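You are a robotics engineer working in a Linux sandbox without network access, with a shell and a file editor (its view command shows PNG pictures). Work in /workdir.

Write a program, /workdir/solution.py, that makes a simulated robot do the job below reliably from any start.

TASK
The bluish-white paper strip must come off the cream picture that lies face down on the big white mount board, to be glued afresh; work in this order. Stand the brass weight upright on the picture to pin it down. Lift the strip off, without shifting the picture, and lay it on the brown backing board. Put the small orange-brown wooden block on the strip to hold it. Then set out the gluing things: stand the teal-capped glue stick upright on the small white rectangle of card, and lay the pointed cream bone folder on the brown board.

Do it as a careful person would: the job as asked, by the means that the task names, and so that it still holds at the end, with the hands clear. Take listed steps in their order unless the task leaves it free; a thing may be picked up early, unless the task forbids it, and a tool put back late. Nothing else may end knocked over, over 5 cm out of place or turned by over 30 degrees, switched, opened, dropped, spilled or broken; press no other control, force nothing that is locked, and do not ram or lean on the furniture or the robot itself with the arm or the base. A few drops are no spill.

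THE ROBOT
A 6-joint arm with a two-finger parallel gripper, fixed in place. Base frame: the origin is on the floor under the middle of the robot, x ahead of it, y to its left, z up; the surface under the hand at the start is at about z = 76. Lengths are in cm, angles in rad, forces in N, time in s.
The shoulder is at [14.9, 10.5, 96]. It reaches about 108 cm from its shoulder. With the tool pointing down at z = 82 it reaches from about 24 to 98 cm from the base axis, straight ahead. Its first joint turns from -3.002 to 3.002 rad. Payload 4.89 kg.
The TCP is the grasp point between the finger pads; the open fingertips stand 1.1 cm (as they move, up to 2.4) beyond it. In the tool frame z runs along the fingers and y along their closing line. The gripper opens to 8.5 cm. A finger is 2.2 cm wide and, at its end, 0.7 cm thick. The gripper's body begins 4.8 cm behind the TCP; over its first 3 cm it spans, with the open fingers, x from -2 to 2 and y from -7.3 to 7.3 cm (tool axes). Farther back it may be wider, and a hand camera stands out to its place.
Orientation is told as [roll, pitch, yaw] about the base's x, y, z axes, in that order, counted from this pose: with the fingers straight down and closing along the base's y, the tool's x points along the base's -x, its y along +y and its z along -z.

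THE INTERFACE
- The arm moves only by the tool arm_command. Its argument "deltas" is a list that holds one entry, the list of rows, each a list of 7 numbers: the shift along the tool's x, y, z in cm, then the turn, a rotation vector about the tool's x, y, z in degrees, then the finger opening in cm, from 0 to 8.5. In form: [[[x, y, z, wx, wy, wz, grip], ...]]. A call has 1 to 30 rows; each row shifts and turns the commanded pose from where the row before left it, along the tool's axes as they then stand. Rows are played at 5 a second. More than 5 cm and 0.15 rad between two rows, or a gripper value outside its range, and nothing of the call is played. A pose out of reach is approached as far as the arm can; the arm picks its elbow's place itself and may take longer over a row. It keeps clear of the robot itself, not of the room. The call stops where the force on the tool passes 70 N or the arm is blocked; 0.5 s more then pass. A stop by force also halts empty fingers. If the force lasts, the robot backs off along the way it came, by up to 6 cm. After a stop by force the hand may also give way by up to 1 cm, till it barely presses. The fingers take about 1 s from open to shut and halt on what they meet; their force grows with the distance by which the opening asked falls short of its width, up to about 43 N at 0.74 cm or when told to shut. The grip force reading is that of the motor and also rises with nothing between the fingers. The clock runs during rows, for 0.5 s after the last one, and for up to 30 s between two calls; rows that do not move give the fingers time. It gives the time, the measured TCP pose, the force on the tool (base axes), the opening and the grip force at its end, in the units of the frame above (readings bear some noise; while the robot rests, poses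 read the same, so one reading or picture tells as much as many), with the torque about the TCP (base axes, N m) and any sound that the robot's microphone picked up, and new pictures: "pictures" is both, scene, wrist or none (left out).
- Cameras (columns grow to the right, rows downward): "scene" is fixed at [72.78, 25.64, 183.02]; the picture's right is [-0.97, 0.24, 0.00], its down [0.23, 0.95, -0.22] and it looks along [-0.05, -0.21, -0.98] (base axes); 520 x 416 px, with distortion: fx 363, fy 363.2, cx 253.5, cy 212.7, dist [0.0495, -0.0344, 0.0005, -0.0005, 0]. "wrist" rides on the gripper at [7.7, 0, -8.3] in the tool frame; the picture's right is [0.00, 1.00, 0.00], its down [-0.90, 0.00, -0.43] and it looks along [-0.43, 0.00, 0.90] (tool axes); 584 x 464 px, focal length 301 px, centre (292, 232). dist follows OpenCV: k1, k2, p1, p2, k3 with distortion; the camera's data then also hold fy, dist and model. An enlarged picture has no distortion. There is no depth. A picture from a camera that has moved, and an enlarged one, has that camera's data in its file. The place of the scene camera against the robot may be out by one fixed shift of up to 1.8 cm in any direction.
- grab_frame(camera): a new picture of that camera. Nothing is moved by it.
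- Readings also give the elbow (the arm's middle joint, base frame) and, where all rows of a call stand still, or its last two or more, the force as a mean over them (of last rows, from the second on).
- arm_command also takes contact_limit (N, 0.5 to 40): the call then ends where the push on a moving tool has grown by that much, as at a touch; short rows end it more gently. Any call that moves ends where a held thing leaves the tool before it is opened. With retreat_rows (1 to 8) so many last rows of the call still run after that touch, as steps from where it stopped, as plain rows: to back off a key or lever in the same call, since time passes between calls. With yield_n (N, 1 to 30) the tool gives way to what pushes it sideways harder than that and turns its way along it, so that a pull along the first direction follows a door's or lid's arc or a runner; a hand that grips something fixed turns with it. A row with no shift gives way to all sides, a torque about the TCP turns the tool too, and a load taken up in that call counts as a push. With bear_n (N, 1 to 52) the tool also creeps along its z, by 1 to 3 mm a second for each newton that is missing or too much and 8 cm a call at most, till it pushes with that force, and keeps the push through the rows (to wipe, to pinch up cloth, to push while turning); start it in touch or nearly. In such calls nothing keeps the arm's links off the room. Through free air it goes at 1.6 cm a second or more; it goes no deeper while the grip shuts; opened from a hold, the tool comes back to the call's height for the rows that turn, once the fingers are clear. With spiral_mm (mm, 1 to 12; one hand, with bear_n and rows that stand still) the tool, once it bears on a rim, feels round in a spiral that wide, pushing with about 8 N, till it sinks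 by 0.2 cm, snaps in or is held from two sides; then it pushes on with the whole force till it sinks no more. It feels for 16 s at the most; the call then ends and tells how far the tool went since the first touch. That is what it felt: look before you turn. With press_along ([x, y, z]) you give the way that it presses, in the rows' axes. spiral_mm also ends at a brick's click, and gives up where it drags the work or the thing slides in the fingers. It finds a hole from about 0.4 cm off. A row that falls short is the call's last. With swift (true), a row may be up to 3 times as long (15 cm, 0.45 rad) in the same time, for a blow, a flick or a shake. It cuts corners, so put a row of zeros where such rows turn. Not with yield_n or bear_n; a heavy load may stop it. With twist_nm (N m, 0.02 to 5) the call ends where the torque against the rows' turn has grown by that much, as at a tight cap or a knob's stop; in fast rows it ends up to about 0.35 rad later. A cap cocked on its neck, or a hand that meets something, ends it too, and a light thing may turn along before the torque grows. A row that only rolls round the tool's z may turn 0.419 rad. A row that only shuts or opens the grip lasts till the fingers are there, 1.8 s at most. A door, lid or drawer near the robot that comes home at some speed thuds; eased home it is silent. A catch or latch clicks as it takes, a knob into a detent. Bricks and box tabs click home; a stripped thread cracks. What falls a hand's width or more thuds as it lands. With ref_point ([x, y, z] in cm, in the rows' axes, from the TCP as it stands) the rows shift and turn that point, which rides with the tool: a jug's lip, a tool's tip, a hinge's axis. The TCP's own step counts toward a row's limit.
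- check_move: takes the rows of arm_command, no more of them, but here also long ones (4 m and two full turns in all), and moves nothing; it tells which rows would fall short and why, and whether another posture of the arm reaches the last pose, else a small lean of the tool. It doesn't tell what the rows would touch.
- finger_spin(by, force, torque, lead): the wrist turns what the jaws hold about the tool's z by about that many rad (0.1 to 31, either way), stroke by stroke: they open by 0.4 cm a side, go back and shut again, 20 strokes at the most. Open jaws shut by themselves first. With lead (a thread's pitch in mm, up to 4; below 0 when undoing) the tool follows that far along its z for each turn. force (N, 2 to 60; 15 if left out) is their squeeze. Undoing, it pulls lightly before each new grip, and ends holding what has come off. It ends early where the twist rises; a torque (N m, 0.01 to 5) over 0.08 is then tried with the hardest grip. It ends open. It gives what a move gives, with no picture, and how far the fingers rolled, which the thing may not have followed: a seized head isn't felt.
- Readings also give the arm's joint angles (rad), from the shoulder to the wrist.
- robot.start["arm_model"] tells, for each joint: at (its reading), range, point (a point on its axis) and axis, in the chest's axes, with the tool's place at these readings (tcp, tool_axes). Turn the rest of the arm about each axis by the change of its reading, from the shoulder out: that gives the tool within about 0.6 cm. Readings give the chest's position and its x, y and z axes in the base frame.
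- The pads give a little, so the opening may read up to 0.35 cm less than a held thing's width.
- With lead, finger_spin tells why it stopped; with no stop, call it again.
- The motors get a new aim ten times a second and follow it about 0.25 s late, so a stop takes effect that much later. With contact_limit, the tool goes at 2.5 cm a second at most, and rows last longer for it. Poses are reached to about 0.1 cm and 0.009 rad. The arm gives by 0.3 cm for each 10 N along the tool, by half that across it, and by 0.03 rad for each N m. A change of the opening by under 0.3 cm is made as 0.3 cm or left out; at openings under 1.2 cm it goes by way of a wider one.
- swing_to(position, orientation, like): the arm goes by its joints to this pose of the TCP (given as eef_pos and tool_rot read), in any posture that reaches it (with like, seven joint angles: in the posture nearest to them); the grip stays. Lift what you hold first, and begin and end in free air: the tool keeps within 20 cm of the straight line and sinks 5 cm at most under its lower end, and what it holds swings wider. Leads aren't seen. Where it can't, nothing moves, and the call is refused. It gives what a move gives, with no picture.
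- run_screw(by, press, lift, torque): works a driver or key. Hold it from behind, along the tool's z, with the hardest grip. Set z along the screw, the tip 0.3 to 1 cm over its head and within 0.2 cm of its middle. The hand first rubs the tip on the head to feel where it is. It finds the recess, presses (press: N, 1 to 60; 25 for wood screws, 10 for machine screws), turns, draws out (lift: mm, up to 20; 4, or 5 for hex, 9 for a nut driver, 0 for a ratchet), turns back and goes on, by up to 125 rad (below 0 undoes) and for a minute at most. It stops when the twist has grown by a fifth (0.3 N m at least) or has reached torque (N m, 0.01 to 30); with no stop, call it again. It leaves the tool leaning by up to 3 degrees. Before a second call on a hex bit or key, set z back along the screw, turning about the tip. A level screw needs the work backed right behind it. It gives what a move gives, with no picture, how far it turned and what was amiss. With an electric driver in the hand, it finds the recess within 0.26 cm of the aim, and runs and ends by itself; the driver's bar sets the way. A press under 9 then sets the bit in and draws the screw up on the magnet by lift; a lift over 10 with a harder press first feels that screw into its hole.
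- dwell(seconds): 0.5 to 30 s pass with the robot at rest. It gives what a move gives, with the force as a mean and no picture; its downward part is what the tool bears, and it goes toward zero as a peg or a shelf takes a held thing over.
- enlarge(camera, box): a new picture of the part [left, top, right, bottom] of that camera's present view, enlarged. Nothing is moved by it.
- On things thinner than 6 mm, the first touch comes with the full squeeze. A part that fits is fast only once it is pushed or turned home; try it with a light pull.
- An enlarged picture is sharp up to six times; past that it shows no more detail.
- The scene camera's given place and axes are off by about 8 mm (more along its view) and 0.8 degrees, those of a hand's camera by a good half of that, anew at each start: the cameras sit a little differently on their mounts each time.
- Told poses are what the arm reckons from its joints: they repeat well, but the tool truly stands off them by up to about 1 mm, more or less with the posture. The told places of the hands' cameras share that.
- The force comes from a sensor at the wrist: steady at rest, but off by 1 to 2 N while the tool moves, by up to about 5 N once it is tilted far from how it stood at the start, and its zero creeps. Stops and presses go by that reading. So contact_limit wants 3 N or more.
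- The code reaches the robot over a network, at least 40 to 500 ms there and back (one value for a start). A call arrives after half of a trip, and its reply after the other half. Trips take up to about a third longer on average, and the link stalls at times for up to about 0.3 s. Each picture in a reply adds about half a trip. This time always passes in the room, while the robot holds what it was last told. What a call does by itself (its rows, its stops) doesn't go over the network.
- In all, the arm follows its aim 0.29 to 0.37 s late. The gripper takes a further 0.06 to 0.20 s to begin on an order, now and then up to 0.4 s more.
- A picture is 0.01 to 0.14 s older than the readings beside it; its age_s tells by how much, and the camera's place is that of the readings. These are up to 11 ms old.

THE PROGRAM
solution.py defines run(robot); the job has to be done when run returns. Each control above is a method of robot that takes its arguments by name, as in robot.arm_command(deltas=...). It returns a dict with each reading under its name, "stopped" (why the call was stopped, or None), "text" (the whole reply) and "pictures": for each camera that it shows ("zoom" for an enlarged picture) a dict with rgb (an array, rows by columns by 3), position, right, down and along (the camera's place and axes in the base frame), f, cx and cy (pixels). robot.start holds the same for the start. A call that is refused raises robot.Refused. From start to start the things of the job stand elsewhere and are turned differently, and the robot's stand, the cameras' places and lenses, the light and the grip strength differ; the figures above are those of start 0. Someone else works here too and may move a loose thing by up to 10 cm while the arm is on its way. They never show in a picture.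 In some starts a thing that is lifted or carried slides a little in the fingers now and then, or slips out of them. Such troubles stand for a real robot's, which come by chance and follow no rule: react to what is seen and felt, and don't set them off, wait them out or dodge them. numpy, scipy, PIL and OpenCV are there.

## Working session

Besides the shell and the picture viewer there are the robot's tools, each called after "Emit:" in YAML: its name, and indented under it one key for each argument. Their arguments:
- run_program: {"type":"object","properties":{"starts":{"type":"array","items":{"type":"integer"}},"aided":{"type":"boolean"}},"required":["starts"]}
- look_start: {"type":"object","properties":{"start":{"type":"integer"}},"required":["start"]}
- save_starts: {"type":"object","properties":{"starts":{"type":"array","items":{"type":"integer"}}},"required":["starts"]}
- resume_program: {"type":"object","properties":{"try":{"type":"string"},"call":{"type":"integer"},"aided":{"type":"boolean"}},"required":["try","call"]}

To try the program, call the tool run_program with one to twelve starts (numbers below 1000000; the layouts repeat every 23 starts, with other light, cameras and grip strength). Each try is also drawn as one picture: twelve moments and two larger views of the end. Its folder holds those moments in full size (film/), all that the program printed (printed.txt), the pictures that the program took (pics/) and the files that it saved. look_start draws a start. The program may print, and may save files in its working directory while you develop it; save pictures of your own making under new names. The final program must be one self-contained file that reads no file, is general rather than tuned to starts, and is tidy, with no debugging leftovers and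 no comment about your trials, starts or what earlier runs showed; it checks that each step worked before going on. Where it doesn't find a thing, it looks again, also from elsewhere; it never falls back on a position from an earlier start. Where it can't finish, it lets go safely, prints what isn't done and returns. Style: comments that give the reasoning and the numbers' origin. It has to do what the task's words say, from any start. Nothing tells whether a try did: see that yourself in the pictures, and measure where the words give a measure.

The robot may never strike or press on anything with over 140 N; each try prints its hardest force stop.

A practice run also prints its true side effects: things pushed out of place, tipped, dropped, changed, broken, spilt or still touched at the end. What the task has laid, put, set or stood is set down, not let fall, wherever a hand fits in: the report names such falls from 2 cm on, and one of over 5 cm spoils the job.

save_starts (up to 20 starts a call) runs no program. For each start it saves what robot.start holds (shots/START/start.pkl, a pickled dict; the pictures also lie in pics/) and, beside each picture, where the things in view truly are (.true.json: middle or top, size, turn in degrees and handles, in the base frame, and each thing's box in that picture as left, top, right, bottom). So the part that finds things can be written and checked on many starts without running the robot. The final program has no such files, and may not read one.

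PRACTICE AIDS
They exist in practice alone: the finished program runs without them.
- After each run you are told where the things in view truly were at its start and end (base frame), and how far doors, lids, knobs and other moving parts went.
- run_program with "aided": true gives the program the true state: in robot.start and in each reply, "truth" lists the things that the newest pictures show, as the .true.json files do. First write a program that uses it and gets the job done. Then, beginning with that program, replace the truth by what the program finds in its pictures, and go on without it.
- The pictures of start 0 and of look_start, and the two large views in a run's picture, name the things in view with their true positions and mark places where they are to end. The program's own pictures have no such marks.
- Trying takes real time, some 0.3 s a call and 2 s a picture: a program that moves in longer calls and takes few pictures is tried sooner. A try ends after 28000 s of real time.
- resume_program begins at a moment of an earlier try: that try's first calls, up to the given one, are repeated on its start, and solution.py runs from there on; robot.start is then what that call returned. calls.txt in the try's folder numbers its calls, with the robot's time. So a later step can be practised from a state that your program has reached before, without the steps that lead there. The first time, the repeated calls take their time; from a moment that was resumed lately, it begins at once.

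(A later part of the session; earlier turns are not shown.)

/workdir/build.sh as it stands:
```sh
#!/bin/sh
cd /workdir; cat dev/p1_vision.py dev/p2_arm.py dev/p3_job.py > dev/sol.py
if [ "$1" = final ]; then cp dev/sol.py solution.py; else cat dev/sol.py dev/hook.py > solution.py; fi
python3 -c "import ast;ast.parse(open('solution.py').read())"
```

```bash
cd /workdir && cat dev/p3_job.py
```

```text
# ---------------------------------------------------------------- carrying low

CARRY_GAP = 1.6  # under a carried thing, over bare table: a slip is then a harmless fall
PASS_GAP = 0.9  # over anything that it has to cross


class Route:
    """A low way for the hand and its load. Tall things are gone round rather than over,
    and the way keeps off the picture where it can."""

    def __init__(self, arm, load, clutter, things, mount):
        """`load` is a set of points on the held thing, in tool axes."""
        self.arm, self.mount = arm, mount
        self.body = np.vstack([load, hand_points(arm.width)])
        # The arm cuts corners, hence 2 cm of margin, save at the ends, which may be tight.
        self.tight, self.wide = (clutter.relief(things, margin) for margin in (0.4, 2.0))
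        self.ends = []

    def lowered(self, pose):
        """The pose as low as it may be, and the cost of passing through it."""
        points = self.body @ pose.axes.T
        from_end = min(np.linalg.norm(pose.p[:2] - end.p[:2]) + 8 * abs(wrap(pose.yaw - end.yaw))
                       for end in self.ends)
        under = (self.tight if from_end < 3 else self.wide)(pose.p[:2] + points[:, :2])
        z = (np.maximum(under + PASS_GAP, CARRY_GAP) - points[:, 2]).max()
        fall = z + points[:, 2].min()
        pose = pose.at_z(TABLE + z)
        return pose, (1 + (fall / 2.5) ** 3 + 2 * (self.mount.depth(pose.p[:2]) > -2)
                      + 1000 * (not self.arm.reaches(pose)))

    def leg(self, start, goal):
        """Rows of 2 cm are 10 cm/s, too slow to tip the glue stick should it land."""
        poses, costs = zip(*map(self.lowered, self.arm.path(start, goal.at_z(start.p[2]), 2.0)))
        return sum(costs), list(poses)

    def search(self, start, goal, depth):
        """The straight leg or the best way by one more point, with its legs improved in turn."""
        cost, poses = self.leg(start, goal)
        if depth == 0 or cost < 1.5 * len(poses):
            return poses
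        a, b = start.p[:2], goal.p[:2]
        heading = np.arctan2(*(b - a)[::-1])
        places = [end + 9 * unit(k * np.pi / 4) for end in (a, b) for k in range(8)]
        places += [(a + b) / 2 + side * unit(heading + np.pi / 2) for side in (0, 7, -7, 14, -14, 22, -22)]
        best = None
        for xy, yaw in product(places, (start.yaw, goal.yaw, start.yaw + wrap(heading - start.yaw, np.pi))):
            via = Pose(np.r_[xy, start.p[2]], yaw, (start.lean + goal.lean) / 2)
            total = self.leg(start, via)[0]
            total += self.leg(via, goal)[0] if total < cost else 0
            if total < cost:
                cost, best = total, via
        return self.search(start, best, depth - 1) + self.search(best, goal, depth - 1) if best else poses

    def to(self, goal):
        """Poses from over the hand's place to over `goal`. The height changes by at most
        2.5 cm a row, and is there a row early since the arm lags."""
        start = self.arm.pose
        self.ends = [start, goal]
        poses = [self.lowered(start)[0]] + self.search(start, goal, 2)
        rows = np.arange(len(poses))
        slack = 2.5 * np.maximum(np.abs(rows[:, None] - rows) - 1, 0)
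        heights = (np.array([pose.p[2] for pose in poses]) - slack).max(axis=1)
        return [pose.at_z(z) for pose, z in zip(poses, heights)]


# ---------------------------------------------------------------- the job

HOVER = TABLE + 14.5  # TCP height at which the fingertips pass 2 cm over the glue stick
SURVEY = TABLE + 25.0  # from here the hand camera takes in a whole board
MOVED = 13.0  # search radius for a thing that someone may have moved by 10 cm
PINCH = 4.2  # shut from this opening, the fingers raise one clean fold in the strip
STRIP_HANG = 13.2  # how far the ends of the pinched strip hang below the TCP
STRIP_SPREAD = 8.5  # and how far to each side
RIDGE = (4.0, 4.7, 1.8)  # the size of the fold that stays in the strip
LAID_LENGTH = 28.5  # the strip's length with that fold
ATTEMPTS = 6


class Unfinished(Exception):
    """A step can't be completed."""


@dataclass
class Grasp:
    pose: Pose
    opening: float  # on the way in and out
    cost: float


class Job:
    def __init__(self, robot):
        self.robot = robot
        self.arm = Arm(robot)
        self.fix = {"scene": np.zeros(6), "wrist": np.zeros(6)}
        self.first_view = View(robot.start["pictures"]["scene"], self.fix["scene"])
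        self.middle = self.first_view.ground(self.first_view.matrix[:2, 2], TABLE)[0]
        self.table_colour = None  # as the hand camera shows it
        self.view = None  # the hand camera's last view
        self.known = {}  # name -> Thing, where last seen
        self.fresh = set()  # things measured from above since anything was last touched
        self.clutter = Clutter(self.middle)
        self.held = None  # the name of the thing in the fingers
        self.load = None  # points on it, in tool axes
        self.set_down = set()  # things that the hand has set down rather than lost
        self.ridge = None  # the fold in the laid strip

    # ------------------------------------------------------------ looking

    def glance(self):
        """A view of the hand camera."""
        hulls, pose = self.arm.hand_hulls(), self.arm.pose
        if self.held:
            hulls.append(pose.p + self.load @ pose.axes.T)
        picture = self.robot.grab_frame(camera="wrist")["pictures"]["wrist"]
        self.view = View(picture, self.fix["wrist"], hulls, self.table_colour)
        return self.view

    def lying_about(self):
        return [thing for thing in self.known.values() if thing.name != self.held]

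    def snap(self, wanted, radius=MOVED):
        """Take a view and measure the wanted thing in it; True if it shows. Other things
        are measured too if they lie steeply below, where perspective does little harm."""
        view, found = self.glance(), False
        for last in self.lying_about():
            steep = np.linalg.norm(last.xy - view.position[:2]) < 0.7 * (view.position[2] - TABLE)
            if last.name == wanted or steep:
                thing = find(view, last, self.known, radius if last.name == wanted else MOVED)
                if thing is not None:
                    self.known[last.name] = thing
                    found |= last.name == wanted
                    if steep and not self.held:
                        self.fresh.add(last.name)
        self.clutter.note(view, self.lying_about())
        return found

    def rise(self, z=HOVER):
        """Go up to at least this height: straight up as far as that is within reach."""
        pose = self.arm.pose
        if pose.p[2] < TABLE + 7.5:
            self.arm.shift_z(TABLE + 8 - pose.p[2])
        if self.arm.pose.p[2] < z - 0.5:
            self.arm.move(self.arm.drawn_in(pose.at_z(z)))

    def stand_over(self, xy, z=SURVEY, turn=0.0):
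        """Bring the camera over a place, with the hand turned by `turn` from the bearing.
        For a far place the tool leans toward it."""
        yaw = self.arm.bearing(xy) + turn
        for lean in (0.0, 0.15, 0.3) if turn == 0 else (0.0,):
            pose = Pose(np.r_[xy - (z - TABLE) * np.tan(lean) * unit(yaw), z], yaw, lean)
            if self.arm.reaches(pose):
                break
        self.rise()
        self.arm.opening = FULLY_OPEN
        self.arm.move(self.arm.drawn_in(pose))

    def guesses(self, name):
        """Where to look for a thing, as (place, turn of the hand, search radius): where it
        was, where the fixed camera shows it (also with the arm drawn aside), and last the
        whole working area. The strip is only sought nearby, as the ruler looks like it."""
        if name in self.known:
            yield from ((self.known[name].xy, turn, MOVED + 4 * abs(turn)) for turn in (0.0, 1.2, -1.2))
        if name == "strip":
            return
        bearing = self.arm.bearing(self.middle)
        for aside in (0.0, -0.9, 0.9):
            if aside:
                self.stand_over(self.arm.pivot + 45 * unit(bearing + aside))
            view = View(self.robot.grab_frame(camera="scene")["pictures"]["scene"], self.fix["scene"])
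            thing = find(view, Thing.at(name, self.middle), self.known, 70)
            if thing is not None:
                yield thing.xy, 0.0, MOVED
        for aside, radius in product((0.0, -0.45, 0.45), (80, 55)):
            yield self.arm.pivot + radius * unit(bearing + aside), 0.0, 30

    def locate(self, name):
        """Find a thing and measure it from above."""
        if name in self.fresh:
            return self.known[name]
        for xy, turn, radius in self.guesses(name):
            self.known[name] = replace(self.known.get(name) or Thing.at(name, xy), xy=xy)
            self.stand_over(xy, turn=turn)
            if not self.snap(name, radius):
                continue
            if np.linalg.norm(self.known[name].xy - xy) > 8:
                self.stand_over(self.known[name].xy, turn=turn)
                if not self.snap(name):
                    continue
            self.fresh.add(name)
            return self.known[name]
        raise Unfinished(f"the {name} is nowhere to be seen")

    def survey(self):
        """Find everything, and calibrate both cameras on the mount board."""
        scene = self.first_view
        mount = find(scene, Thing.at("mount", self.middle), {}, 70)
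        if mount is not None:
            self.known["mount"] = mount
        mount = self.locate("mount")
        # Views from other sides and heights separate the camera's error from the board's place.
        views, mounts = [self.view], [mount]
        for turn, z in ((1.3, SURVEY - 4), (-1.3, SURVEY + 4)):
            self.stand_over(mount.xy, z, turn)
            if self.snap("mount") and np.linalg.norm(self.known["mount"].xy - mount.xy) < 3:
                views.append(self.view)
                mounts.append(self.known["mount"])
        self.table_colour = np.median([view.table_colour for view in views], axis=0)
        # The spreads are the errors stated for the two cameras' mounts.
        self.fix["wrist"], self.known["mount"] = calibrate(views, mounts, 0.5, 0.008)
        mount = find(scene, mount, {}, 6)
        if mount is not None:
            self.fix["scene"], _ = calibrate([scene], [mount], 1.5, 0.012, self.known["mount"])
        for name in ("board", "card", "weight", "block", "glue", "folder"):
            thing = find(scene, Thing.at(name, self.middle), self.known, 70)
            if thing is not None:
                self.known[name] = thing
        self.clutter = Clutter(self.middle)  # drawn anew, now that the cameras are right
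        for view in views:
            self.clutter.note(view, self.lying_about())
        self.known["strip"] = Thing.at("strip", self.known["mount"].xy, self.known["mount"].angle)
        self.locate("strip")
        for name in ("glue", "weight", "block", "folder"):  # the hand has to keep clear of these
            if name not in self.known:
                self.locate(name)

    # ------------------------------------------------------------ planning

    def standing(self, besides):
        """The known things that rise from the table."""
        things = [thing for thing in self.known.values() if thing.name not in FLAT and thing.name != besides]
        return things + ([self.ridge] if self.ridge and besides != "strip" else [])

    def obstacles(self, besides):
        """Points on all that the hand must not touch."""
        rims = self.clutter.rims()
        return np.vstack([at_height(rims, TABLE + h) for h in (0.5, 2.0, CLUTTER)] + [
            at_height(thing.outline(), TABLE + h) for thing in self.standing(besides)
            for h in np.linspace(0.3, thing.height, int(thing.height) + 2)])

    def grasps(self, thing):
        """Ways to take a thing from above, across its width, each with a cost."""
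        opening = min(thing.width + 1.8, FULLY_OPEN)
        # The fingertips stop just over the table. The weight is held by its disc.
        tips, top = (0.4, DISC_HEIGHT) if thing.name == "weight" else (0.15, thing.height)
        yaws = np.arange(24) * np.pi / 12 if thing.is_round else thing.angle + np.array([0, np.pi])
        offsets = (0.0,) if thing.is_round else thing.length * np.array([0, 0.12, -0.12, 0.25, -0.25])
        leans = (0.0, 0.17, -0.17, 0.35, -0.35)
        if thing.name == "glue" and thing.is_round:  # as deep as the pads are long
            tips = thing.height - 3.7
        elif thing.name == "glue":  # a fallen stick: leaning back, so as to lean forward once it stands
            tips, yaws, offsets, leans = 0.3, (thing.angle,), (1.5, 2.5, 0.5), (-0.8, -0.65, -0.95)
        for yaw, offset, lean in product(yaws, offsets, leans):
            z = tips + tip_length(thing.width) * np.cos(lean) + PAD_HALF_WIDTH * abs(np.sin(lean))
            xy = thing.world((offset, 0)) - (z - (tips + top) / 2) * np.tan(lean) * unit(yaw)
            yield Grasp(Pose(np.r_[xy, TABLE + z], yaw, lean), opening,
                        6 * abs(lean - leans[0]) + 0.4 * abs(offset - offsets[0]))

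    def pose_cost(self, pose, opening, obstacles):
        """Infinite if the hand can't get there or comes within 0.3 cm of something (about
        the error of the calibrated camera); else it prefers 2 cm of room and a plain wrist."""
        if not (self.arm.reaches(pose) and self.arm.reaches(pose.at_z(max(pose.p[2] + 2, TABLE + 8)))):
            return np.inf
        near = obstacles[np.linalg.norm(obstacles[:, :2] - pose.p[:2], axis=1) < 20]
        room = pose.clearance(opening, near)
        if room < 0.3:
            return np.inf
        return 2 * max(0.0, 2 - room) ** 2 + 0.2 * abs(wrap(pose.yaw - self.arm.bearing(pose.p)))

    def best_spot(self, thing, grasp, spots, obstacles, limit=np.inf):
        """Of `spots`, pairs of a cost and a place for the thing, the cheapest one under
        `limit` for this grasp. Returns its cost and the hand's pose there, or None."""
        best = None
        for cost, spot in sorted(spots, key=lambda pair: pair[0]):
            if cost >= limit:
                break
            pose = grasp.pose.carried(thing, spot)
            cost += self.pose_cost(pose, grasp.opening, obstacles)
            if cost < limit:
                limit, best = cost, pose
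        return limit, best

    def best_grasp(self, thing, grasps, spots):
        """The cheapest grasp, counting what it leaves possible at the destination, or None."""
        obstacles = self.obstacles(thing.name)
        least = min((cost for cost, _ in spots), default=np.inf)
        rated = [(g.cost + self.pose_cost(g.pose, g.opening, obstacles), g) for g in grasps]
        best, limit = None, np.inf
        for cost, grasp in sorted(rated, key=lambda pair: pair[0]):
            if cost + least >= limit:
                break
            rest, pose = self.best_spot(thing, grasp, spots, obstacles, limit - cost)
< truncated lines 294-301 >
...e more
        from there, and the grasp chosen anew if it has been moved meanwhile."""
        for attempt in range(ATTEMPTS):
            thing = self.locate(name)
            grasp = self.best_grasp(thing, grasps(thing), spots())
            if grasp is None:  # perspective may fake a lack of room, so look from another side
                self.stand_over(thing.xy, turn=1.2 * (-1) ** attempt)
                self.snap(name)
                continue
            self.arm.move(self.arm.drawn_in(grasp.pose.at_z(hover)))
            self.fresh.discard(name)
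            if self.snap(name) and self.known[name].lies_like(thing):
                now = self.known[name]
                grasp.pose = grasp.pose.carried(thing, now)
                if np.isfinite(self.pose_cost(grasp.pose, grasp.opening, self.obstacles(name))):
                    return now, grasp
        raise Unfinished(f"the hand finds no room to take the {name} and set it down")

    def descend(self, pose, gap):
        """Go down to `gap` over a pose. False if something was met on the way."""
        upper = pose.at_z(max(pose.p[2] + gap, TABLE + 8))
        return all(self.arm.move(goal, step=0.5, contact_limit=6) for goal in (upper, pose.shifted(z=gap))
                   if goal.p[2] < self.arm.pose.p[2] - 0.2)

    def close_in(self, thing, grasp):
        """Go down until the fingertips are 1.2 cm over the thing. It may have been moved
        on the way, so make sure that it is still there."""
        self.fresh.clear()
        self.set_down.discard(thing.name)
        self.arm.fingers(grasp.opening)
        gap = TABLE + thing.height + 1.2 + tip_length(grasp.opening) - grasp.pose.p[2]
        return self.descend(grasp.pose, max(gap, 1.0)) and not is_gone(self.glance(), thing, self.known)

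    def holds(self, thing):
        """Whether the fingers are held apart by about the thing's width. The block may lie
        on its side; the strip is two layers, and more would be the picture."""
        least, most = {"block": (thing.height, thing.width), "strip": (0, 0)}.get(thing.name, (thing.width,) * 2)
        return self.arm.grips and least - 0.55 < self.arm.width < most + 0.3

    def pick(self, thing, grasp):
        """Go down round a thing and grip it. Leaves the pose of the grip in `grasp`."""
        arm = self.arm
        if not self.close_in(thing, grasp):
            return False
        if thing.height < 2:
            # A low thing is gripped right over the table, so feel for the table. The
            # fingertips come out as they shut; that and 0.1 cm is left under them.
            lift = tip_length(thing.width) - tip_length(grasp.opening) + 0.1
            if not (self.descend(grasp.pose, 0.7) and arm.touch(1.7)) or arm.pose.p[2] > grasp.pose.p[2] + 0.3:
                return False
            level = arm.pose.p[2] + lift
            for _ in range(3):  # the first step only takes the push off
                if abs(level - arm.pose.p[2]) > 0.05:
                    arm.shift_z(level - arm.pose.p[2])
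        elif not self.descend(grasp.pose, 0.0):
            return False
        if is_gone(self.glance(), thing, self.known):
            return False
        # Asking 0.5 cm under its width squeezes the thin cap with some 25 N instead of 43.
        squeeze = thing.width - 0.5 if thing.name == "glue" else 0.0
        arm.fingers(*np.linspace(grasp.opening, thing.width, 5)[1:], squeeze, squeeze)
        grasp.pose = grasp.pose.at_z(arm.pose.p[2])
        self.held, self.load = thing.name, (thing.solid() - grasp.pose.p) @ grasp.pose.axes
        return self.holds(thing)

    def carry(self, thing, onto, destination):
        """Take the held thing over the pose that `destination()` gives, and look whether
        the thing `onto` is still there. Returns that pose, or None if it didn't get there."""
        for _ in range(ATTEMPTS):
            support, goal = self.known[onto], destination()
            if goal is None:
                break
            poses = Route(self.arm, self.load, self.clutter, self.standing(thing.name), self.known["mount"]).to(goal)
            lift = self.arm.path(self.arm.pose, poses[0], 0.8)
            arrived = self.arm.follow(lift + poses[1:]) and self.holds(thing)
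            self.known[thing.name] = replace(thing, xy=self.arm.pose.p[:2])
            if not arrived:
                break
            if not self.snap(onto) or self.known[onto].lies_like(support):
                return goal
        return None

    def lower(self, pose):
        """Bring the held thing down on its support; the last of the way goes by feel."""
        return not self.descend(pose, 1.2) or self.arm.touch(3.0)

    def let_go(self, opening):
        """Ease the squeeze off before opening, or the thing twists as it comes free."""
        if self.arm.grips:
            self.arm.fingers(*np.repeat(np.clip(self.arm.width + np.array([-0.4, 0, 0.4]), 0, FULLY_OPEN), 2))
        self.arm.fingers(opening, opening)
        self.held = None
        self.rise()

    def abandon(self, opening):
        """After a mishap: whatever is still in the fingers is lowered to rest, then let go."""
        if self.held:
            self.arm.fingers(self.arm.opening)
            if self.arm.grips:
                self.arm.touch(self.arm.pose.p[2] - TABLE)
        self.let_go(opening)

    def transfer(self, name, onto, spots, in_place):
        """See to it that a thing has been set down at one of `spots()` on the thing `onto`.
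        One that has fallen there is taken up again and set down properly."""
        for attempts_left in range(ATTEMPTS, -1, -1):
            self.locate(onto)
            thing = self.locate(name)
            if name in self.set_down and in_place(thing):
                return
            if not attempts_left:
                raise Unfinished(f"the {name} did not get onto the {onto}")
            thing, grasp = self.approach(name, self.grasps, spots, HOVER + 5 * (name == "glue"))
            pose = self.pick(thing, grasp) and self.carry(
                thing, onto, lambda: self.best_spot(thing, grasp, spots(), self.obstacles(name))[1])
            if pose and self.lower(pose) and self.holds(thing):
                self.set_down.add(name)
                self.let_go(grasp.opening)
            else:
                self.abandon(grasp.opening)

    # ------------------------------------------------------------ the weight

    def picture_spots(self):
        """The picture lies in the middle of the mount board, 16.4 cm wide, with the strip
        along one edge. The weight goes near its middle, 1.2 cm or more from the strip."""
        mount, strip = self.known["mount"], self.known["strip"]
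        spots = []
        for u, v in product((0, 2, -2, 4, -4, 6, -6), (0, 0.7, -0.7, 1.5, -1.5, 3, -3)):
            xy = mount.world((u, v))
            gap = -strip.depth(xy) - SIZE["weight"][0] / 2
            if gap > 1.2:
                cost = 0.15 * abs(u) + 0.2 * abs(v) + max(0.0, 2 - gap)
                spots += [(cost, Thing.at("weight", xy, angle)) for angle in np.arange(12) * np.pi / 6]
        return spots

    def on_picture(self, weight):
        # The picture's half sizes are 14.1 and 8.2 cm; the weight's radius is 2.5.
        return (np.all(np.abs(self.known["mount"].local(weight.xy)) < (11.0, 5.2))
                and self.known["strip"].depth(weight.xy) < -2.7)

    def stand_weight(self):
        self.transfer("weight", "mount", self.picture_spots, self.on_picture)

    # ------------------------------------------------------------ the strip

    def pinches(self, strip):
        """The strip lies flat, so it is pinched up from above with the fingers closing
        along its length, at its middle so that the two halves hang alike."""
        for side, offset in product((1, -1), (0.0, 2.0, -2.0, 4.0, -4.0)):
            p = np.r_[strip.world((offset, 0)), TABLE + strip.height + tip_length(PINCH)]
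            yield Grasp(Pose(p, strip.angle + side * np.pi / 2), PINCH, abs(offset))

    def strip_pose(self, strip, grasp):
        """Where to lay the strip: lengthwise on the brown board, leaving the near third
        free for the folder. The paper bends, so the tool may lean to reach a far board."""
        board = self.known["board"]
        away = np.sign(unit(self.arm.bearing(board.xy)) @ board.axes[1])
        obstacles = self.obstacles("strip")
        best, limit = None, np.inf
        for u, v, flip, lean in product((0, 1, -1), (2, 0.5, -1, -2), (0, np.pi), range(-4, 5)):
            spot = replace(strip, xy=board.world((u, away * v)), angle=board.angle + flip)
            pose = replace(grasp.pose.carried(strip, spot), lean=0.09 * lean)
            cost = 0.3 * abs(u) + 0.2 * (2 - v) + abs(lean)
            if cost < limit and self.arm.reaches(pose.at_z(TABLE + STRIP_HANG + CARRY_GAP)):
                cost += self.pose_cost(pose, PINCH, obstacles)
                if cost < limit:
                    best, limit = pose, cost
        return best

    def pinch(self, strip, grasp):
        """Press the fingertips on the strip and shut them; it buckles up between them.
        With 5 N the pads take the strip along, but not the pinned picture under it."""
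        arm = self.arm
        if not (self.close_in(strip, grasp) and arm.touch(2.2)):
            return False
        arm.fingers(*[PINCH] * 4, bear_n=5)
        arm.fingers(*np.arange(PINCH - 0.5, 0, -0.5), 0, 0, 0, bear_n=5)
        arm.fingers(0)
        hanging = product(np.linspace(-1, 1, 5), np.linspace(-1, 1, 25))
        self.held = "strip"
        self.load = np.array([(u * strip.width / 2, v * STRIP_SPREAD, STRIP_HANG * abs(v)) for u, v in hanging])
        return self.holds(strip)

    def lay(self, strip, pose):
        """Lower the hanging strip so that its ends slide outward. The fingers open with a
        light push on it, which draws the fold flat again as far as it will go."""
        arm = self.arm
        if arm.move(pose.shifted(z=1.2), step=0.8):
            arm.touch(2.5)
        if not self.holds(strip):
            return False
        arm.fingers(0, 0, 0, bear_n=3)
        arm.fingers(*np.linspace(1.3, PINCH, 7), bear_n=3)
        self.known["strip"] = Thing("strip", arm.pose.p[:2], pose.yaw + np.pi / 2, LAID_LENGTH, *SIZE["strip"][1:])
        self.ridge = Thing("ridge", arm.pose.p[:2], pose.yaw + np.pi / 2, *RIDGE)
        return True

    def on_board(self, thing):
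        return self.known["board"].depth(thing.outline()).min() > -0.5

    def move_strip(self):
        for attempts_left in range(ATTEMPTS, -1, -1):
            self.locate("board")
            strip = self.locate("strip")
            if "strip" in self.set_down and self.on_board(strip):
                return
            if not attempts_left:
                raise Unfinished("the strip did not get onto the brown board")
            strip, grasp = self.approach("strip", self.pinches, lambda: [(0.0, self.known["strip"])], HOVER + 4)
            if self.strip_pose(strip, grasp) is None:
                raise Unfinished("the brown board is out of reach")
            pose = self.pinch(strip, grasp) and self.carry(strip, "board", lambda: self.strip_pose(strip, grasp))
            if pose and self.lay(strip, pose):
                self.set_down.add("strip")
                self.let_go(PINCH)
            else:
                self.abandon(PINCH)

    # ------------------------------------------------------------ block, glue stick, folder

    def strip_spots(self):
        """Flat parts of the strip, clear of its fold. Lengthwise the block rests on it
        entirely; crosswise is for when reach demands it."""
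        strip = self.known["strip"]
        ridge = strip.local(self.ridge.xy)[0]
        spots = []
        for u, turn in product(np.arange(-10, 10.1, 0.5), np.radians([0, 20, -20, 45, -45, 90])):
            reach = SIZE["block"][0] / 2 * np.cos(turn) + SIZE["block"][1] / 2 * abs(np.sin(turn))
            if abs(u - ridge) - reach > 2.8 and abs(u) + reach < strip.length / 2 - 0.8:
                cost = 0.1 * abs(u) + 2.5 * abs(np.sin(turn))
                spots += [(cost, Thing.at("block", strip.world((u, 0)), strip.angle + turn + flip))
                          for flip in (0, np.pi)]
        return spots

    def on_strip(self, block):
        return self.known["strip"].depth(block.xy) > 1.0

    def put_block(self):
        self.transfer("block", "strip", self.strip_spots, self.on_strip)

    def card_spots(self):
        """The card's middle, or a little along it if that gives the hand more room for
        taking the folder afterwards."""
        card, folder = self.known["card"], self.known["folder"]
        spots = []
        for u in (0, 2, -2, 4, -4):
            xy = card.world((u, 0))
            cost = 0.2 * abs(u) + 0.5 * max(0.0, 10 - np.linalg.norm(xy - folder.xy))
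            spots += [(cost, Thing.at("glue", xy, angle)) for angle in np.arange(12) * np.pi / 6]
        return spots

    def on_card(self, glue):
        return glue.is_round and self.known["card"].depth(glue.xy) > glue.width / 2 + 0.3

    def stand_glue(self):
        self.transfer("glue", "card", self.card_spots, self.on_card)

    def board_spots(self):
        """Places on the brown board with room both from its edges and from the strip."""
        board, strip = self.known["board"], self.known["strip"]
        spots = []
        for u, v, turn in product(np.arange(-10, 10.1, 2), np.arange(-9.5, 10, 0.5), (0, 0.3, -0.3, 0.7, -0.7)):
            spot = Thing.at("folder", board.world((u, v)), board.angle + turn)
            outline = spot.outline()
            room = min(board.depth(outline).min(), -strip.depth(outline).max())
            if room > 0.7:
                cost = max(0.0, 3 - room) + 0.03 * abs(u) + abs(turn)
                spots += [(cost, spot), (cost, replace(spot, angle=spot.angle + np.pi))]
        return spots

    def lay_folder(self):
        self.transfer("folder", "board", self.board_spots, self.on_board)


def run(robot):
    job = Job(robot)
    steps = {"stand the weight on the picture": job.stand_weight,
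             "lay the strip on the brown board": job.move_strip,
             "put the block on the strip": job.put_block,
             "stand the glue stick on the card": job.stand_glue,
             "lay the bone folder on the brown board": job.lay_folder}
    undone, current = list(steps), None
    try:
        job.survey()
        # A step that already holds only looks, so the second round is the final check.
        for current in 2 * list(steps):
            steps[current]()
            undone = [text for text in undone if text != current]
        current = None
    except (Unfinished, robot.Refused) as trouble:
        print(f"Stopped: {trouble}. Not done:", "; ".join(text for text in steps if text in undone + [current]))
        job.abandon(job.arm.opening if not job.held else min(job.arm.width + 2, FULLY_OPEN))
    job.rise(SURVEY)
```

```bash
cd /workdir && sed -n 288,305p dev/p3_job.py; ls runs 2>/dev/null | tail; ls; cat tmp/vw.py
```

```text
        rated = [(g.cost + self.pose_cost(g.pose, g.opening, obstacles), g) for g in grasps]
        best, limit = None, np.inf
        for cost, grasp in sorted(rated, key=lambda pair: pair[0]):
            if cost + least >= limit:
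                break
            rest, pose = self.best_spot(thing, grasp, spots, obstacles, limit - cost)
            if pose is not None:
                best, limit = grasp, cost + rest
        return best

    # ------------------------------------------------------------ picking and placing

    def approach(self, name, grasps, spots, hover):
        """Hover over a thing, lined up for the best grasp. The thing is measured once more
        from there, and the grasp chosen anew if it has been moved meanwhile."""
        for attempt in range(ATTEMPTS):
            thing = self.locate(name)
            grasp = self.best_grasp(thing, grasps(thing), spots())
013_start5
013_start6
013_start7
013_start8
014_start1
015_start1
016_start1
017_start7
018_start2
019_start2
build.sh
dev
pics
runs
shots
solution.py
start0
tmp
import sys,pickle,glob; sys.path.insert(0,'/workdir/dev')
import numpy as np, cv2
from sol import *
N={'board':'brown backing board','card':'mount board offcut','weight':'brass paper weight','block':'pine offcut','glue':'glue stick','folder':'bone folder','mount':'white mount board','strip':"picture's paper strip"}
def load(run): return pickle.load(open(run+'/views.pkl','rb'))
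def mk(d,**k):
    v=View.__new__(View); p=d['picture']
    hid=np.unpackbits(d['hidden'])[:p['rgb'].shape[0]*p['rgb'].shape[1]].reshape(p['rgb'].shape[:2])>0
    v.covered=lambda *a,**kw: hid
    View.__init__(v,p,d['fix'],**k); del v.covered
    return v
def tru(d,name):
    t=d['truth'].get(N[name])
    if t is None: return None
    if 'own_corners' in t:
        c=np.array(t['own_corners'])[:,:2]; e=c[1]-c[0]
        return Thing.at(name,c.mean(0),np.arctan2(e[1],e[0]))
    return Thing.at(name,t['centre'][:2],np.radians(t['yaw']))
```

```bash
cd /workdir && ./build.sh && tail -5 solution.py && ls runs | tail -3
```

```text
_run=run
def run(robot):
    try: _run(_Spy(robot))
    finally:
        _pk.dump(_V,open('views.pkl','wb')); print(_C,_E)
017_start7
018_start2
019_start2
```

Emit:
run_program:
  starts: [1,3,5,6,7,8]
  aided: true

```text
start 1: the program ran to its end; ended at 348 s after 165 calls; force stops 0; side effects: none; picture: runs/020_start1/film.png
truly, at the start (base frame, cm): brass paper weight middle [57.7, -6.6, 78.2], turned 124.0 degrees; watercolour picture middle [87.5, -27.1, 76.1], its own corners [[96.3, -40.9, 76.2], [95.2, -12.6, 76.2], [78.8, -13.2, 76.2], [79.9, -41.5, 76.2]], 100% lying open; picture's paper strip middle [80.7, -27.5, 76.2], its own corners [[84.2, -42.1, 76.3], [81.9, -12.5, 76.3], [77.2, -12.9, 76.2], [79.5, -42.5, 76.2]], 100% lying open; brown backing board middle [93.6, 17.0, 76.1], turned -95.0 degrees; pine offcut middle [58.7, -21.0, 76.7], turned -56.0 degrees; glue stick middle [59.6, -13.9, 80.8], turned 44.0 degrees; mount board offcut middle [55.0, -32.3, 76.1], turned 91.0 degrees; bone folder middle [59.7, -40.9, 76.3], turned -168.0 degrees; left turn button middle [59.7, 3.1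, 79.2], turned to 0.0 degrees (shut 0.0, open 90.0); filler sheet middle [58.5, 22.1, 78.5], its own corners [[68.0, 6.6, 78.5], [68.0, 37.6, 78.5], [49.0, 37.6, 78.5], [49.0, 6.6, 78.5]], 100% lying open; white window mat middle [58.5, 22.1, 78.4], turned 90.0 degrees; far turn button middle [46.1, 20.9, 79.2], turned to 0.0 degrees (shut 0.0, open 90.0); pine picture frame middle [58.5, 22.1, 77.5], turned 90.0 degrees; near turn button middle [70.9, 23.3, 79.2], turned to 0.0 degrees (shut 0.0, open 90.0); green pencil middle [49.5, -11.5, 76.4], turned 74.0 degrees; right turn button middle [57.3, 41.1, 79.2], turned to 0.0 degrees (shut 0.0, open 90.0)
truly, at the end (base frame, cm): brass paper weight middle [87.3, -26.9, 78.2], turned 123.0 degrees; watercolour picture middle [87.5, -27.1, 76.1], its own corners [[96.2, -40.9, 76.2], [95.2, -12.6, 76.2], [78.8, -13.2, 76.2], [79.9, -41.5, 76.2]], 100% lying open; picture's paper strip middle [93.4, 16.9, 76.4], its own corners [[95.7, 3.1, 76.4], [95.9, 30.6, 76.4], [91.3, 30.7, 76.3], [91.0, 3.1, 76.3]], 97% lying open; brown backing board middle [93.6, 17.0, 76.1], turned -95.0 degrees; pine offcut middle [93.7, 9.0, 77.0], turned 86.0 degrees; glue stick middle [55.1, -32.3, 81.0], turned 14.0 degrees; mount board offcut middle [55.0, -32.3, 76.1], turned 91.0 degrees; bone folder middle [86.1, 17.5, 76.6], turned 85.0 degrees; green pencil middle [49.5, -11.5, 76.4], turned 74.0 degrees; aluminium ruler middle [67.8, -53.3, 76.4], turned 92.0 degrees; eraser middle [80.7, -52.6, 76.9], turned 33.0 degrees; white mount board middle [87.4, -26.8, 76.1], turned 92.0 degrees; left turn button middle [59.7, 3.1, 79.2], turned to 0.0 degrees (shut 0.0, open 90.0)
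truly, parts that move: left turn button turns from 0 (shut) to 90 (open) degrees: 0 at the start, 0 to 0 on the way, 0 at the end; far turn button turns from 0 (shut) to 90 (open) degrees: 0 at the start, 0 to 0 on the way, 0 at the end; near turn button turns from 0 (shut) to 90 (open) degrees: 0 at the start, 0 to 0 on the way, 0 at the end; right turn button turns from 0 (shut) to 90 (open) degrees: 0 at the start, 0 to 0 on the way, 0 at the end
{'weight': 'PC', 'h': [4.3, 1.6, 1.6, 1.6, 1.6, 2.7, 1.6], 'strip': 'PCL', 'block': 'PC', 'glue': 'PC', 'folder': 'PcPcPC'} ['#110 stopped in row 27: the held thing left the to', 'v32 folder e1.9', '#134 stopped in row 5: the held thing left the too']

start 3: the program ran to its end; ended at 339 s after 179 calls; force stops 0; side effects: none; picture: runs/020_start3/film.png
truly, at the start (base frame, cm): brass paper weight middle [63.5, 1.1, 78.2], turned -28.0 degrees; watercolour picture middle [87.5, -22.1, 76.1], its own corners [[96.3, -35.9, 76.2], [95.2, -7.6, 76.2], [78.8, -8.2, 76.2], [79.9, -36.5, 76.2]], 100% lying open; picture's paper strip middle [80.7, -22.5, 76.2], its own corners [[84.2, -37.1, 76.3], [81.9, -7.5, 76.3], [77.2, -7.9, 76.2], [79.5, -37.5, 76.2]], 100% lying open; brown backing board middle [90.7, 28.0, 76.1], turned -99.0 degrees; pine offcut middle [58.6, -11.3, 76.7], turned -86.0 degrees; glue stick middle [68.7, -12.7, 80.8], turned -85.0 degrees; mount board offcut middle [46.0, -34.4, 76.1], turned 10.0 degrees; bone folder middle [66.2, -23.1, 76.3], turned -40.0 degrees; left turn button middle [59.7, 8.1, 79.2], turned to 0.0 degrees (shut 0.0, open 90.0); green pencil middle [49.5, -6.5, 76.4], turned 74.0 degrees; filler sheet middle [58.5, 27.1, 78.5], its own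 corners [[68.0, 11.6, 78.5], [68.0, 42.6, 78.5], [49.0, 42.6, 78.5], [49.0, 11.6, 78.5]], 100% lying open; white window mat middle [58.5, 27.1, 78.4], turned 90.0 degrees; clear acrylic pane middle [58.5, 27.1, 78.2], turned 90.0 degrees; near turn button middle [70.9, 28.3, 79.2], turned to 0.0 degrees (shut 0.0, open 90.0); pine picture frame middle [58.5, 27.1, 77.5], turned 90.0 degrees; far turn button middle [46.1, 25.9, 79.2], turned to 0.0 degrees (shut 0.0, open 90.0)
truly, at the end (base frame, cm): brass paper weight middle [87.5, -21.9, 78.2], turned -117.0 degrees; watercolour picture middle [87.5, -22.0, 76.1], its own corners [[95.9, -36.1, 76.2], [95.5, -7.8, 76.2], [79.1, -8.0, 76.2], [79.6, -36.3, 76.2]], 100% lying open; picture's paper strip middle [91.8, 31.8, 76.4], its own corners [[91.7, 46.1, 76.4], [87.8, 18.9, 76.4], [92.4, 18.3, 76.3], [96.3, 45.4, 76.3]], 100% lying open; brown backing board middle [90.7, 28.0, 76.1], turned -99.0 degrees; pine offcut middle [58.6, -11.3, 76.7], turned -86.0 degrees; glue stick middle [68.7, -12.7, 80.8], turned -85.0 degrees; mount board offcut middle [46.0, -34.4, 76.1], turned 10.0 degrees; bone folder middle [66.2, -23.1, 76.3], turned -40.0 degrees; green pencil middle [49.5, -6.5, 76.4], turned 74.0 degrees; left turn button middle [59.7, 8.1, 79.2], turned to 0.0 degrees (shut 0.0, open 90.0); white mount board middle [87.4, -21.8, 76.1], turned 92.0 degrees; filler sheet middle [58.5, 27.1, 78.5], its own corners [[68.0, 11.6, 78.5], [68.0, 42.6, 78.5], [49.0, 42.6, 78.5], [49.0, 11.6, 78.5]], 100% lying open; white window mat middle [58.5, 27.1, 78.4], turned 90.0 degrees; far turn button middle [46.1, 25.9, 79.2], turned to 0.0 degrees (shut 0.0, open 90.0)
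truly, parts that move: left turn button turns from 0 (shut) to 90 (open) degrees: 0 at the start, 0 to 0 on the way, 0 at the end; near turn button turns from 0 (shut) to 90 (open) degrees: 0 at the start, 0 to 0 on the way, 0 at the end; far turn button turns from 0 (shut) to 90 (open) degrees: 0 at the start, 0 to 0 on the way, 0 at the end; right turn button turns from 0 (shut) to 90 (open) degrees: 0 at the start, 0 to 0 on the way, 0 at the end
Stopped: the block did not get onto the strip. Not done: put the block on the strip; stand the glue stick on the card; lay the bone folder on the brown board
{'weight': 'PC', 'h': [1.6, 1.6], 'strip': 'PCL', 'block': 'pppppp'} ['v3 no strip', 'v4 strip e6.2', 'v5 strip e6.2', 'picmove', 'v13 no strip', 'v14 strip e6.5', 'v15 no strip', 'v16 no strip', 'v17 strip e6.5', 'v18 no strip', 'v19 no strip', 'v20 strip e6.8', 'v21 strip e6.0', 'v28 gone block', 'v33 gone block', 'v38 gone block', 'v43 gone block', 'v48 gone block', 'v53 gone block']

start 5: the program ran to its end; ended at 282 s after 145 calls; force stops 0; side effects: none; picture: runs/020_start5/film.png
truly, at the start (base frame, cm): brass paper weight middle [63.4, -3.5, 78.2], turned 99.0 degrees; watercolour picture middle [87.5, -22.0, 76.1], its own corners [[96.3, -35.8, 76.2], [95.2, -7.6, 76.2], [78.8, -8.2, 76.2], [79.9, -36.5, 76.2]], 100% lying open; picture's paper strip middle [80.7, -22.5, 76.2], its own corners [[84.2, -37.1, 76.3], [81.9, -7.5, 76.3], [77.2, -7.8, 76.2], [79.5, -37.5, 76.2]], 100% lying open; brown backing board middle [91.9, 24.2, 76.1], turned -112.0 degrees; pine offcut middle [59.2, -12.7, 76.7], turned 177.0 degrees; glue stick middle [60.8, -21.4, 80.8], turned -75.0 degrees; mount board offcut middle [55.3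, -31.5, 76.1], turned 131.0 degrees; bone folder middle [71.9, -34.3, 76.3], turned 86.0 degrees
truly, at the end (base frame, cm): brass paper weight middle [87.4, -21.7, 78.2], turned 100.0 degrees; watercolour picture middle [87.5, -22.0, 76.1], its own corners [[96.3, -35.8, 76.2], [95.2, -7.6, 76.2], [78.8, -8.2, 76.2], [79.9, -36.5, 76.2]], 100% lying open; picture's paper strip middle [91.9, 21.5, 76.4], its own corners [[88.9, 7.9, 76.4], [98.8, 33.7, 76.4], [94.4, 35.2, 76.3], [84.6, 9.7, 76.3]], 100% lying open; brown backing board middle [91.9, 24.2, 76.1], turned -112.0 degrees; pine offcut middle [89.5, 16.6, 77.0], turned -111.0 degrees; glue stick middle [60.8, -21.4, 80.8], turned -75.0 degrees; mount board offcut middle [55.3, -31.5, 76.1], turned 131.0 degrees; bone folder middle [71.9, -34.3, 76.3], turned 86.0 degrees; aluminium ruler middle [67.8, -48.3, 76.4], turned 92.0 degrees; green pencil middle [49.5, -6.5, 76.4], turned 74.0 degrees; eraser middle [80.7, -47.5, 76.9], turned 33.0 degrees; white mount board middle [87.4, -21.8, 76.1], turned 92.0 degrees; second length of tape middle [80.9, -55.4, 77.5], its own corners [[81.9, -54.0, 76.1], [80.5, -57.2, 76.1], [80.5, -56.8, 79.0], [81.9, -54.1, 79.0]], 19% lying open; third length of tape middle [83.6, -54.2, 77.5], its own corners [[85.1, -55.1, 76.1], [82.0, -54.0, 76.1], [81.9, -54.1, 79.0], [85.0, -55.0, 79.0]], 18% lying open; opened tape roll middle [82.9, -56.4, 77.5], turned 90.0 degrees
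truly, parts that move: left turn button turns from 0 (shut) to 90 (open) degrees: 0 at the start, 0 to 0 on the way, 0 at the end; near turn button turns from 0 (shut) to 90 (open) degrees: 0 at the start, 0 to 0 on the way, 0 at the end; far turn button turns from 0 (shut) to 90 (open) degrees: 0 at the start, 0 to 0 on the way, 0 at the end; right turn button turns from 0 (shut) to 90 (open) degrees: 0 at the start, 0 to 0 on the way, 0 at the end
Stopped: the glue did not get onto the card. Not done: stand the glue stick on the card; lay the bone folder on the brown board
{'weight': 'PC', 'h': [1.9, 1.6, 1.6], 'strip': 'PCL', 'block': 'PC', 'glue': 'pppppp'} ['v24 gone glue', 'v28 gone glue', 'v32 gone glue', 'v36 gone glue', 'v40 gone glue', 'v44 gone glue']

start 6: the program ran to its end; ended at 304 s after 161 calls; force stops 0; side effects: none; picture: runs/020_start6/film.png
truly, at the start (base frame, cm): brass paper weight middle [65.2, -49.8, 78.2], turned -180.0 degrees; watercolour picture middle [56.2, -25.0, 76.1], its own corners [[59.8, -9.1, 76.2], [40.6, -29.9, 76.2], [52.6, -41.0, 76.2], [71.9, -20.2, 76.2]], 100% lying open; picture's paper strip middle [61.4, -29.6, 76.2], its own corners [[69.3, -16.8, 76.3], [50.0, -39.3, 76.3], [53.5, -42.3, 76.2], [72.8, -19.8, 76.2]], 100% lying open; brown backing board middle [25.5, -53.7, 76.1], turned -135.0 degrees; pine offcut middle [49.8, -51.2, 76.7], turned -140.0 degrees; glue stick middle [57.6, -62.6, 80.8], turned 16.0 degrees; mount board offcut middle [78.3, -45.2, 76.1], turned 46.0 degrees; bone folder middle [84.5, -32.2, 76.3], turned -11.0 degrees; white mount board middle [56.2, -25.3, 76.1], turned -133.0 degrees; eraser middle [79.1, -11.8, 76.9], turned 168.0 degrees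; third length of tape middle [81.8, -5.1, 77.5], its own corners [[81.4, -3.4, 76.1], [82.8, -6.4, 76.1], [82.9, -6.4, 79.0], [81.3, -3.5, 79.0]], 18% lying open; fourth length of tape middle [82.6, -2.2, 77.5], its own corners [[84.1, -1.6, 76.1], [81.4, -3.3, 76.1], [81.3, -3.4, 79.0], [84.2, -1.6, 79.0]], 19% lying open; opened tape roll middle [83.8, -4.0, 77.5], turned -135.0 degrees; second length of tape middle [84.6, -6.2, 77.5], its own corners [[82.8, -6.4, 76.1], [86.1, -5.1, 76.1], [85.9, -5.4, 79.0], [83.0, -6.4, 79.0]], 19% lying open; aluminium ruler middle [88.8, -20.4, 76.4], turned -133.0 degrees
truly, at the end (base frame, cm): brass paper weight middle [56.3, -25.2, 78.2], turned -179.0 degrees; watercolour picture middle [56.2, -25.0, 76.1], its own corners [[59.8, -9.1, 76.2], [40.6, -29.9, 76.2], [52.7, -41.0, 76.2], [71.9, -20.2, 76.2]], 100% lying open; picture's paper strip middle [25.9, -55.6, 76.4], its own corners [[34.2, -44.4, 76.4], [14.0, -62.8, 76.4], [16.9, -66.4, 76.3], [37.5, -47.7, 76.3]], 100% lying open; brown backing board middle [25.5, -53.7, 76.1], turned -135.0 degrees; pine offcut middle [21.9, -59.2, 77.0], turned 43.0 degrees; glue stick middle [78.4, -45.2, 81.0], turned 46.0 degrees; mount board offcut middle [78.3, -45.2, 76.1], turned 46.0 degrees; bone folder middle [20.5, -48.2, 76.6], turned -136.0 degrees; green pencil middle [72.1, -62.9, 76.4], turned -151.0 degrees; aluminium ruler middle [88.8, -20.4, 76.4], turned -133.0 degrees; left turn button middle [54.6, -66.0, 79.2], turned to 0.0 degrees (shut 0.0, open 90.0); white mount board middle [56.2, -25.3, 76.1], turned -133.0 degrees; eraser middle [79.1, -11.8, 76.9], turned 168.0 degrees
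truly, parts that move: left turn button turns from 0 (shut) to 90 (open) degrees: 0 at the start, 0 to 0 on the way, 0 at the end; near turn button turns from 0 (shut) to 90 (open) degrees: 0 at the start, 0 to 0 on the way, 0 at the end; far turn button turns from 0 (shut) to 90 (open) degrees: 0 at the start, 0 to 0 on the way, 0 at the end; right turn button turns from 0 (shut) to 90 (open) degrees: 0 at the start, 0 to 0 on the way, 0 at the end
{'weight': 'pPC', 'h': [1.6, 1.6, 2.7, 1.6, 4.3, 2.7], 'strip': 'PCL', 'block': 'PC', 'glue': 'PC', 'folder': 'PcPC'} ['v6 gone weight', '#125 stopped in row 7: the held thing left the too']

start 7: the program ran to its end; ended at 262 s after 116 calls; force stops 0; side effects: none; picture: runs/020_start7/film.png
truly, at the start (base frame, cm): brass paper weight middle [67.3, -3.0, 78.2], turned 55.0 degrees; watercolour picture middle [87.5, -27.1, 76.1], its own corners [[96.3, -40.9, 76.2], [95.2, -12.6, 76.2], [78.8, -13.2, 76.2], [79.9, -41.5, 76.2]], 100% lying open; picture's paper strip middle [80.7, -27.5, 76.2], its own corners [[84.2, -42.1, 76.3], [81.9, -12.5, 76.3], [77.2, -12.9, 76.2], [79.5, -42.5, 76.2]], 100% lying open; brown backing board middle [88.4, 24.3, 76.1], turned 97.0 degrees; pine offcut middle [48.4, -25.0, 76.7], turned 12.0 degrees; glue stick middle [72.3, -17.1, 80.8], turned 130.0 degrees; mount board offcut middle [59.5, -33.9, 76.1], turned -9.0 degrees; bone folder middle [68.2, -38.1, 76.3], turned -89.0 degrees; aluminium ruler middle [67.8, -53.3, 76.4], turned 92.0 degrees; green pencil middle [49.5, -11.5, 76.4], turned 74.0 degrees
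truly, at the end (base frame, cm): brass paper weight middle [87.3, -26.9, 78.2], turned 117.0 degrees; watercolour picture middle [87.5, -27.1, 76.1], its own corners [[96.1, -41.0, 76.2], [95.3, -12.7, 76.2], [78.9, -13.1, 76.2], [79.7, -41.4, 76.2]], 100% lying open; picture's paper strip middle [80.7, -27.3, 76.2], its own corners [[83.8, -42.0, 76.2], [82.3, -12.4, 76.3], [77.6, -12.6, 76.2], [79.1, -42.3, 76.2]], 100% lying open; brown backing board middle [88.4, 24.3, 76.1], turned 97.0 degrees; pine offcut middle [48.4, -25.0, 76.7], turned 12.0 degrees; glue stick middle [72.3, -17.1, 80.8], turned 130.0 degrees; mount board offcut middle [59.5, -33.9, 76.1], turned -9.0 degrees; bone folder middle [68.2, -38.1, 76.3], turned -89.0 degrees; white mount board middle [87.4, -26.8, 76.1], turned 92.0 degrees; aluminium ruler middle [67.8, -53.3, 76.4], turned 92.0 degrees; opened tape roll middle [82.9, -61.4, 77.5], turned 90.0 degrees; green pencil middle [49.5, -11.5, 76.4], turned 74.0 degrees; left turn button middle [59.7, 3.1, 79.2], turned to 0.0 degrees (shut 0.0, open 90.0)
truly, parts that move: left turn button turns from 0 (shut) to 90 (open) degrees: 0 at the start, 0 to 0 on the way, 0 at the end; near turn button turns from 0 (shut) to 90 (open) degrees: 0 at the start, 0 to 0 on the way, 0 at the end; far turn button turns from 0 (shut) to 90 (open) degrees: 0 at the start, 0 to 0 on the way, 0 at the end; right turn button turns from 0 (shut) to 90 (open) degrees: 0 at the start, 0 to 0 on the way, 0 at the end
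Stopped: the strip did not get onto the brown board. Not done: lay the strip on the brown board; put the block on the strip; stand the glue stick on the card; lay the bone folder on the brown board
{'weight': 'PC', 'h': [1.6], 'strip': 'pppppp'} ['v13 gone strip', 'v15 no strip', 'v18 gone strip', 'v22 gone strip', 'v26 gone strip', 'v30 gone strip', 'v34 gone strip', 'v36 no strip']

start 8: the program ran to its end; ended at 279 s after 124 calls; force stops 0; side effects: none; picture: runs/020_start8/film.png
truly, at the start (base frame, cm): brass paper weight middle [72.5, -43.6, 78.2], turned -90.0 degrees; watercolour picture middle [57.5, -17.9, 76.1], its own corners [[48.7, -4.1, 76.2], [49.8, -32.4, 76.2], [66.2, -31.8, 76.2], [65.1, -3.5, 76.2]], 100% lying open; picture's paper strip middle [64.3, -17.5, 76.2], its own corners [[60.8, -2.9, 76.3], [63.1, -32.5, 76.3], [67.8, -32.1, 76.2], [65.5, -2.5, 76.2]], 100% lying open; brown backing board middle [53.7, -60.4, 76.1], turned 84.0 degrees; pine offcut middle [74.0, -7.0, 76.7], turned -153.0 degrees; glue stick middle [74.9, -32.2, 80.8], turned -27.0 degrees; mount board offcut middle [88.1, -17.3, 76.1], turned -99.0 degrees; bone folder middle [87.5, -2.5, 76.3], turned 32.0 degrees; eraser middle [64.3, 7.6, 76.9], turned -147.0 degrees; third length of tape middle [61.4, 14.2, 77.5], its own corners [[59.9, 15.1, 76.1], [63.0, 14.0, 76.1], [63.1, 14.1, 79.0], [60.0, 15.0, 79.0]], 18% lying open; second length of tape middle [64.2, 15.4, 77.5], its own corners [[63.1, 14.0, 76.1], [64.5, 17.3, 76.1], [64.5, 16.9, 79.0], [63.2, 14.1, 79.0]], 19% lying open; opened tape roll middle [62.1, 16.4, 77.5], turned -90.0 degrees; fourth length of tape middle [59.9, 16.8, 77.5], its own corners [[60.6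, 18.4, 76.1], [59.9, 15.2, 76.1], [60.0, 15.1, 79.0], [60.7, 18.4, 79.0]], 19% lying open; aluminium ruler middle [77.2, 8.3, 76.4], turned -88.0 degrees; white mount board middle [57.6, -18.2, 76.1], turned -88.0 degrees
truly, at the end (base frame, cm): brass paper weight middle [56.7, -18.3, 78.2], turned -93.0 degrees; watercolour picture middle [57.5, -18.0, 76.1], its own corners [[48.9, -4.0, 76.2], [49.7, -32.3, 76.2], [66.0, -31.9, 76.2], [65.3, -3.6, 76.2]], 100% lying open; picture's paper strip middle [55.6, -61.7, 76.4], its own corners [[54.9, -47.7, 76.4], [51.8, -75.1, 76.4], [56.4, -75.6, 76.3], [59.5, -48.2, 76.3]], 100% lying open; brown backing board middle [53.7, -60.4, 76.1], turned 84.0 degrees; pine offcut middle [55.1, -67.6, 77.0], turned 84.0 degrees; glue stick middle [88.1, -17.4, 81.0], turned -28.0 degrees; mount board offcut middle [88.1, -17.3, 76.1], turned -98.0 degrees; bone folder middle [46.3, -59.9, 76.6], turned -96.0 degrees; green pencil middle [95.5, -33.5, 76.4], turned -106.0 degrees; aluminium ruler middle [77.2, 8.3, 76.4], turned -88.0 degrees; left turn button middle [85.3, -48.1, 79.2], turned to 0.0 degrees (shut 0.0, open 90.0); white mount board middle [57.6, -18.2, 76.1], turned -88.0 degrees; eraser middle [64.3, 7.6, 76.9], turned -147.0 degrees
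truly, parts that move: left turn button turns from 0 (shut) to 90 (open) degrees: 0 at the start, 0 to 0 on the way, 0 at the end; near turn button turns from 0 (shut) to 90 (open) degrees: 0 at the start, 0 to 0 on the way, 0 at the end; far turn button turns from 0 (shut) to 90 (open) degrees: 0 at the start, 0 to 0 on the way, 0 at the end; right turn button turns from 0 (shut) to 90 (open) degrees: 0 at the start, 0 to 0 on the way, 0 at the end
{'weight': 'PC', 'h': [1.6, 1.6, 2.7, 1.6, 2.7], 'strip': 'PCL', 'block': 'PC', 'glue': 'PC', 'folder': 'PC'} ['picmove']
```

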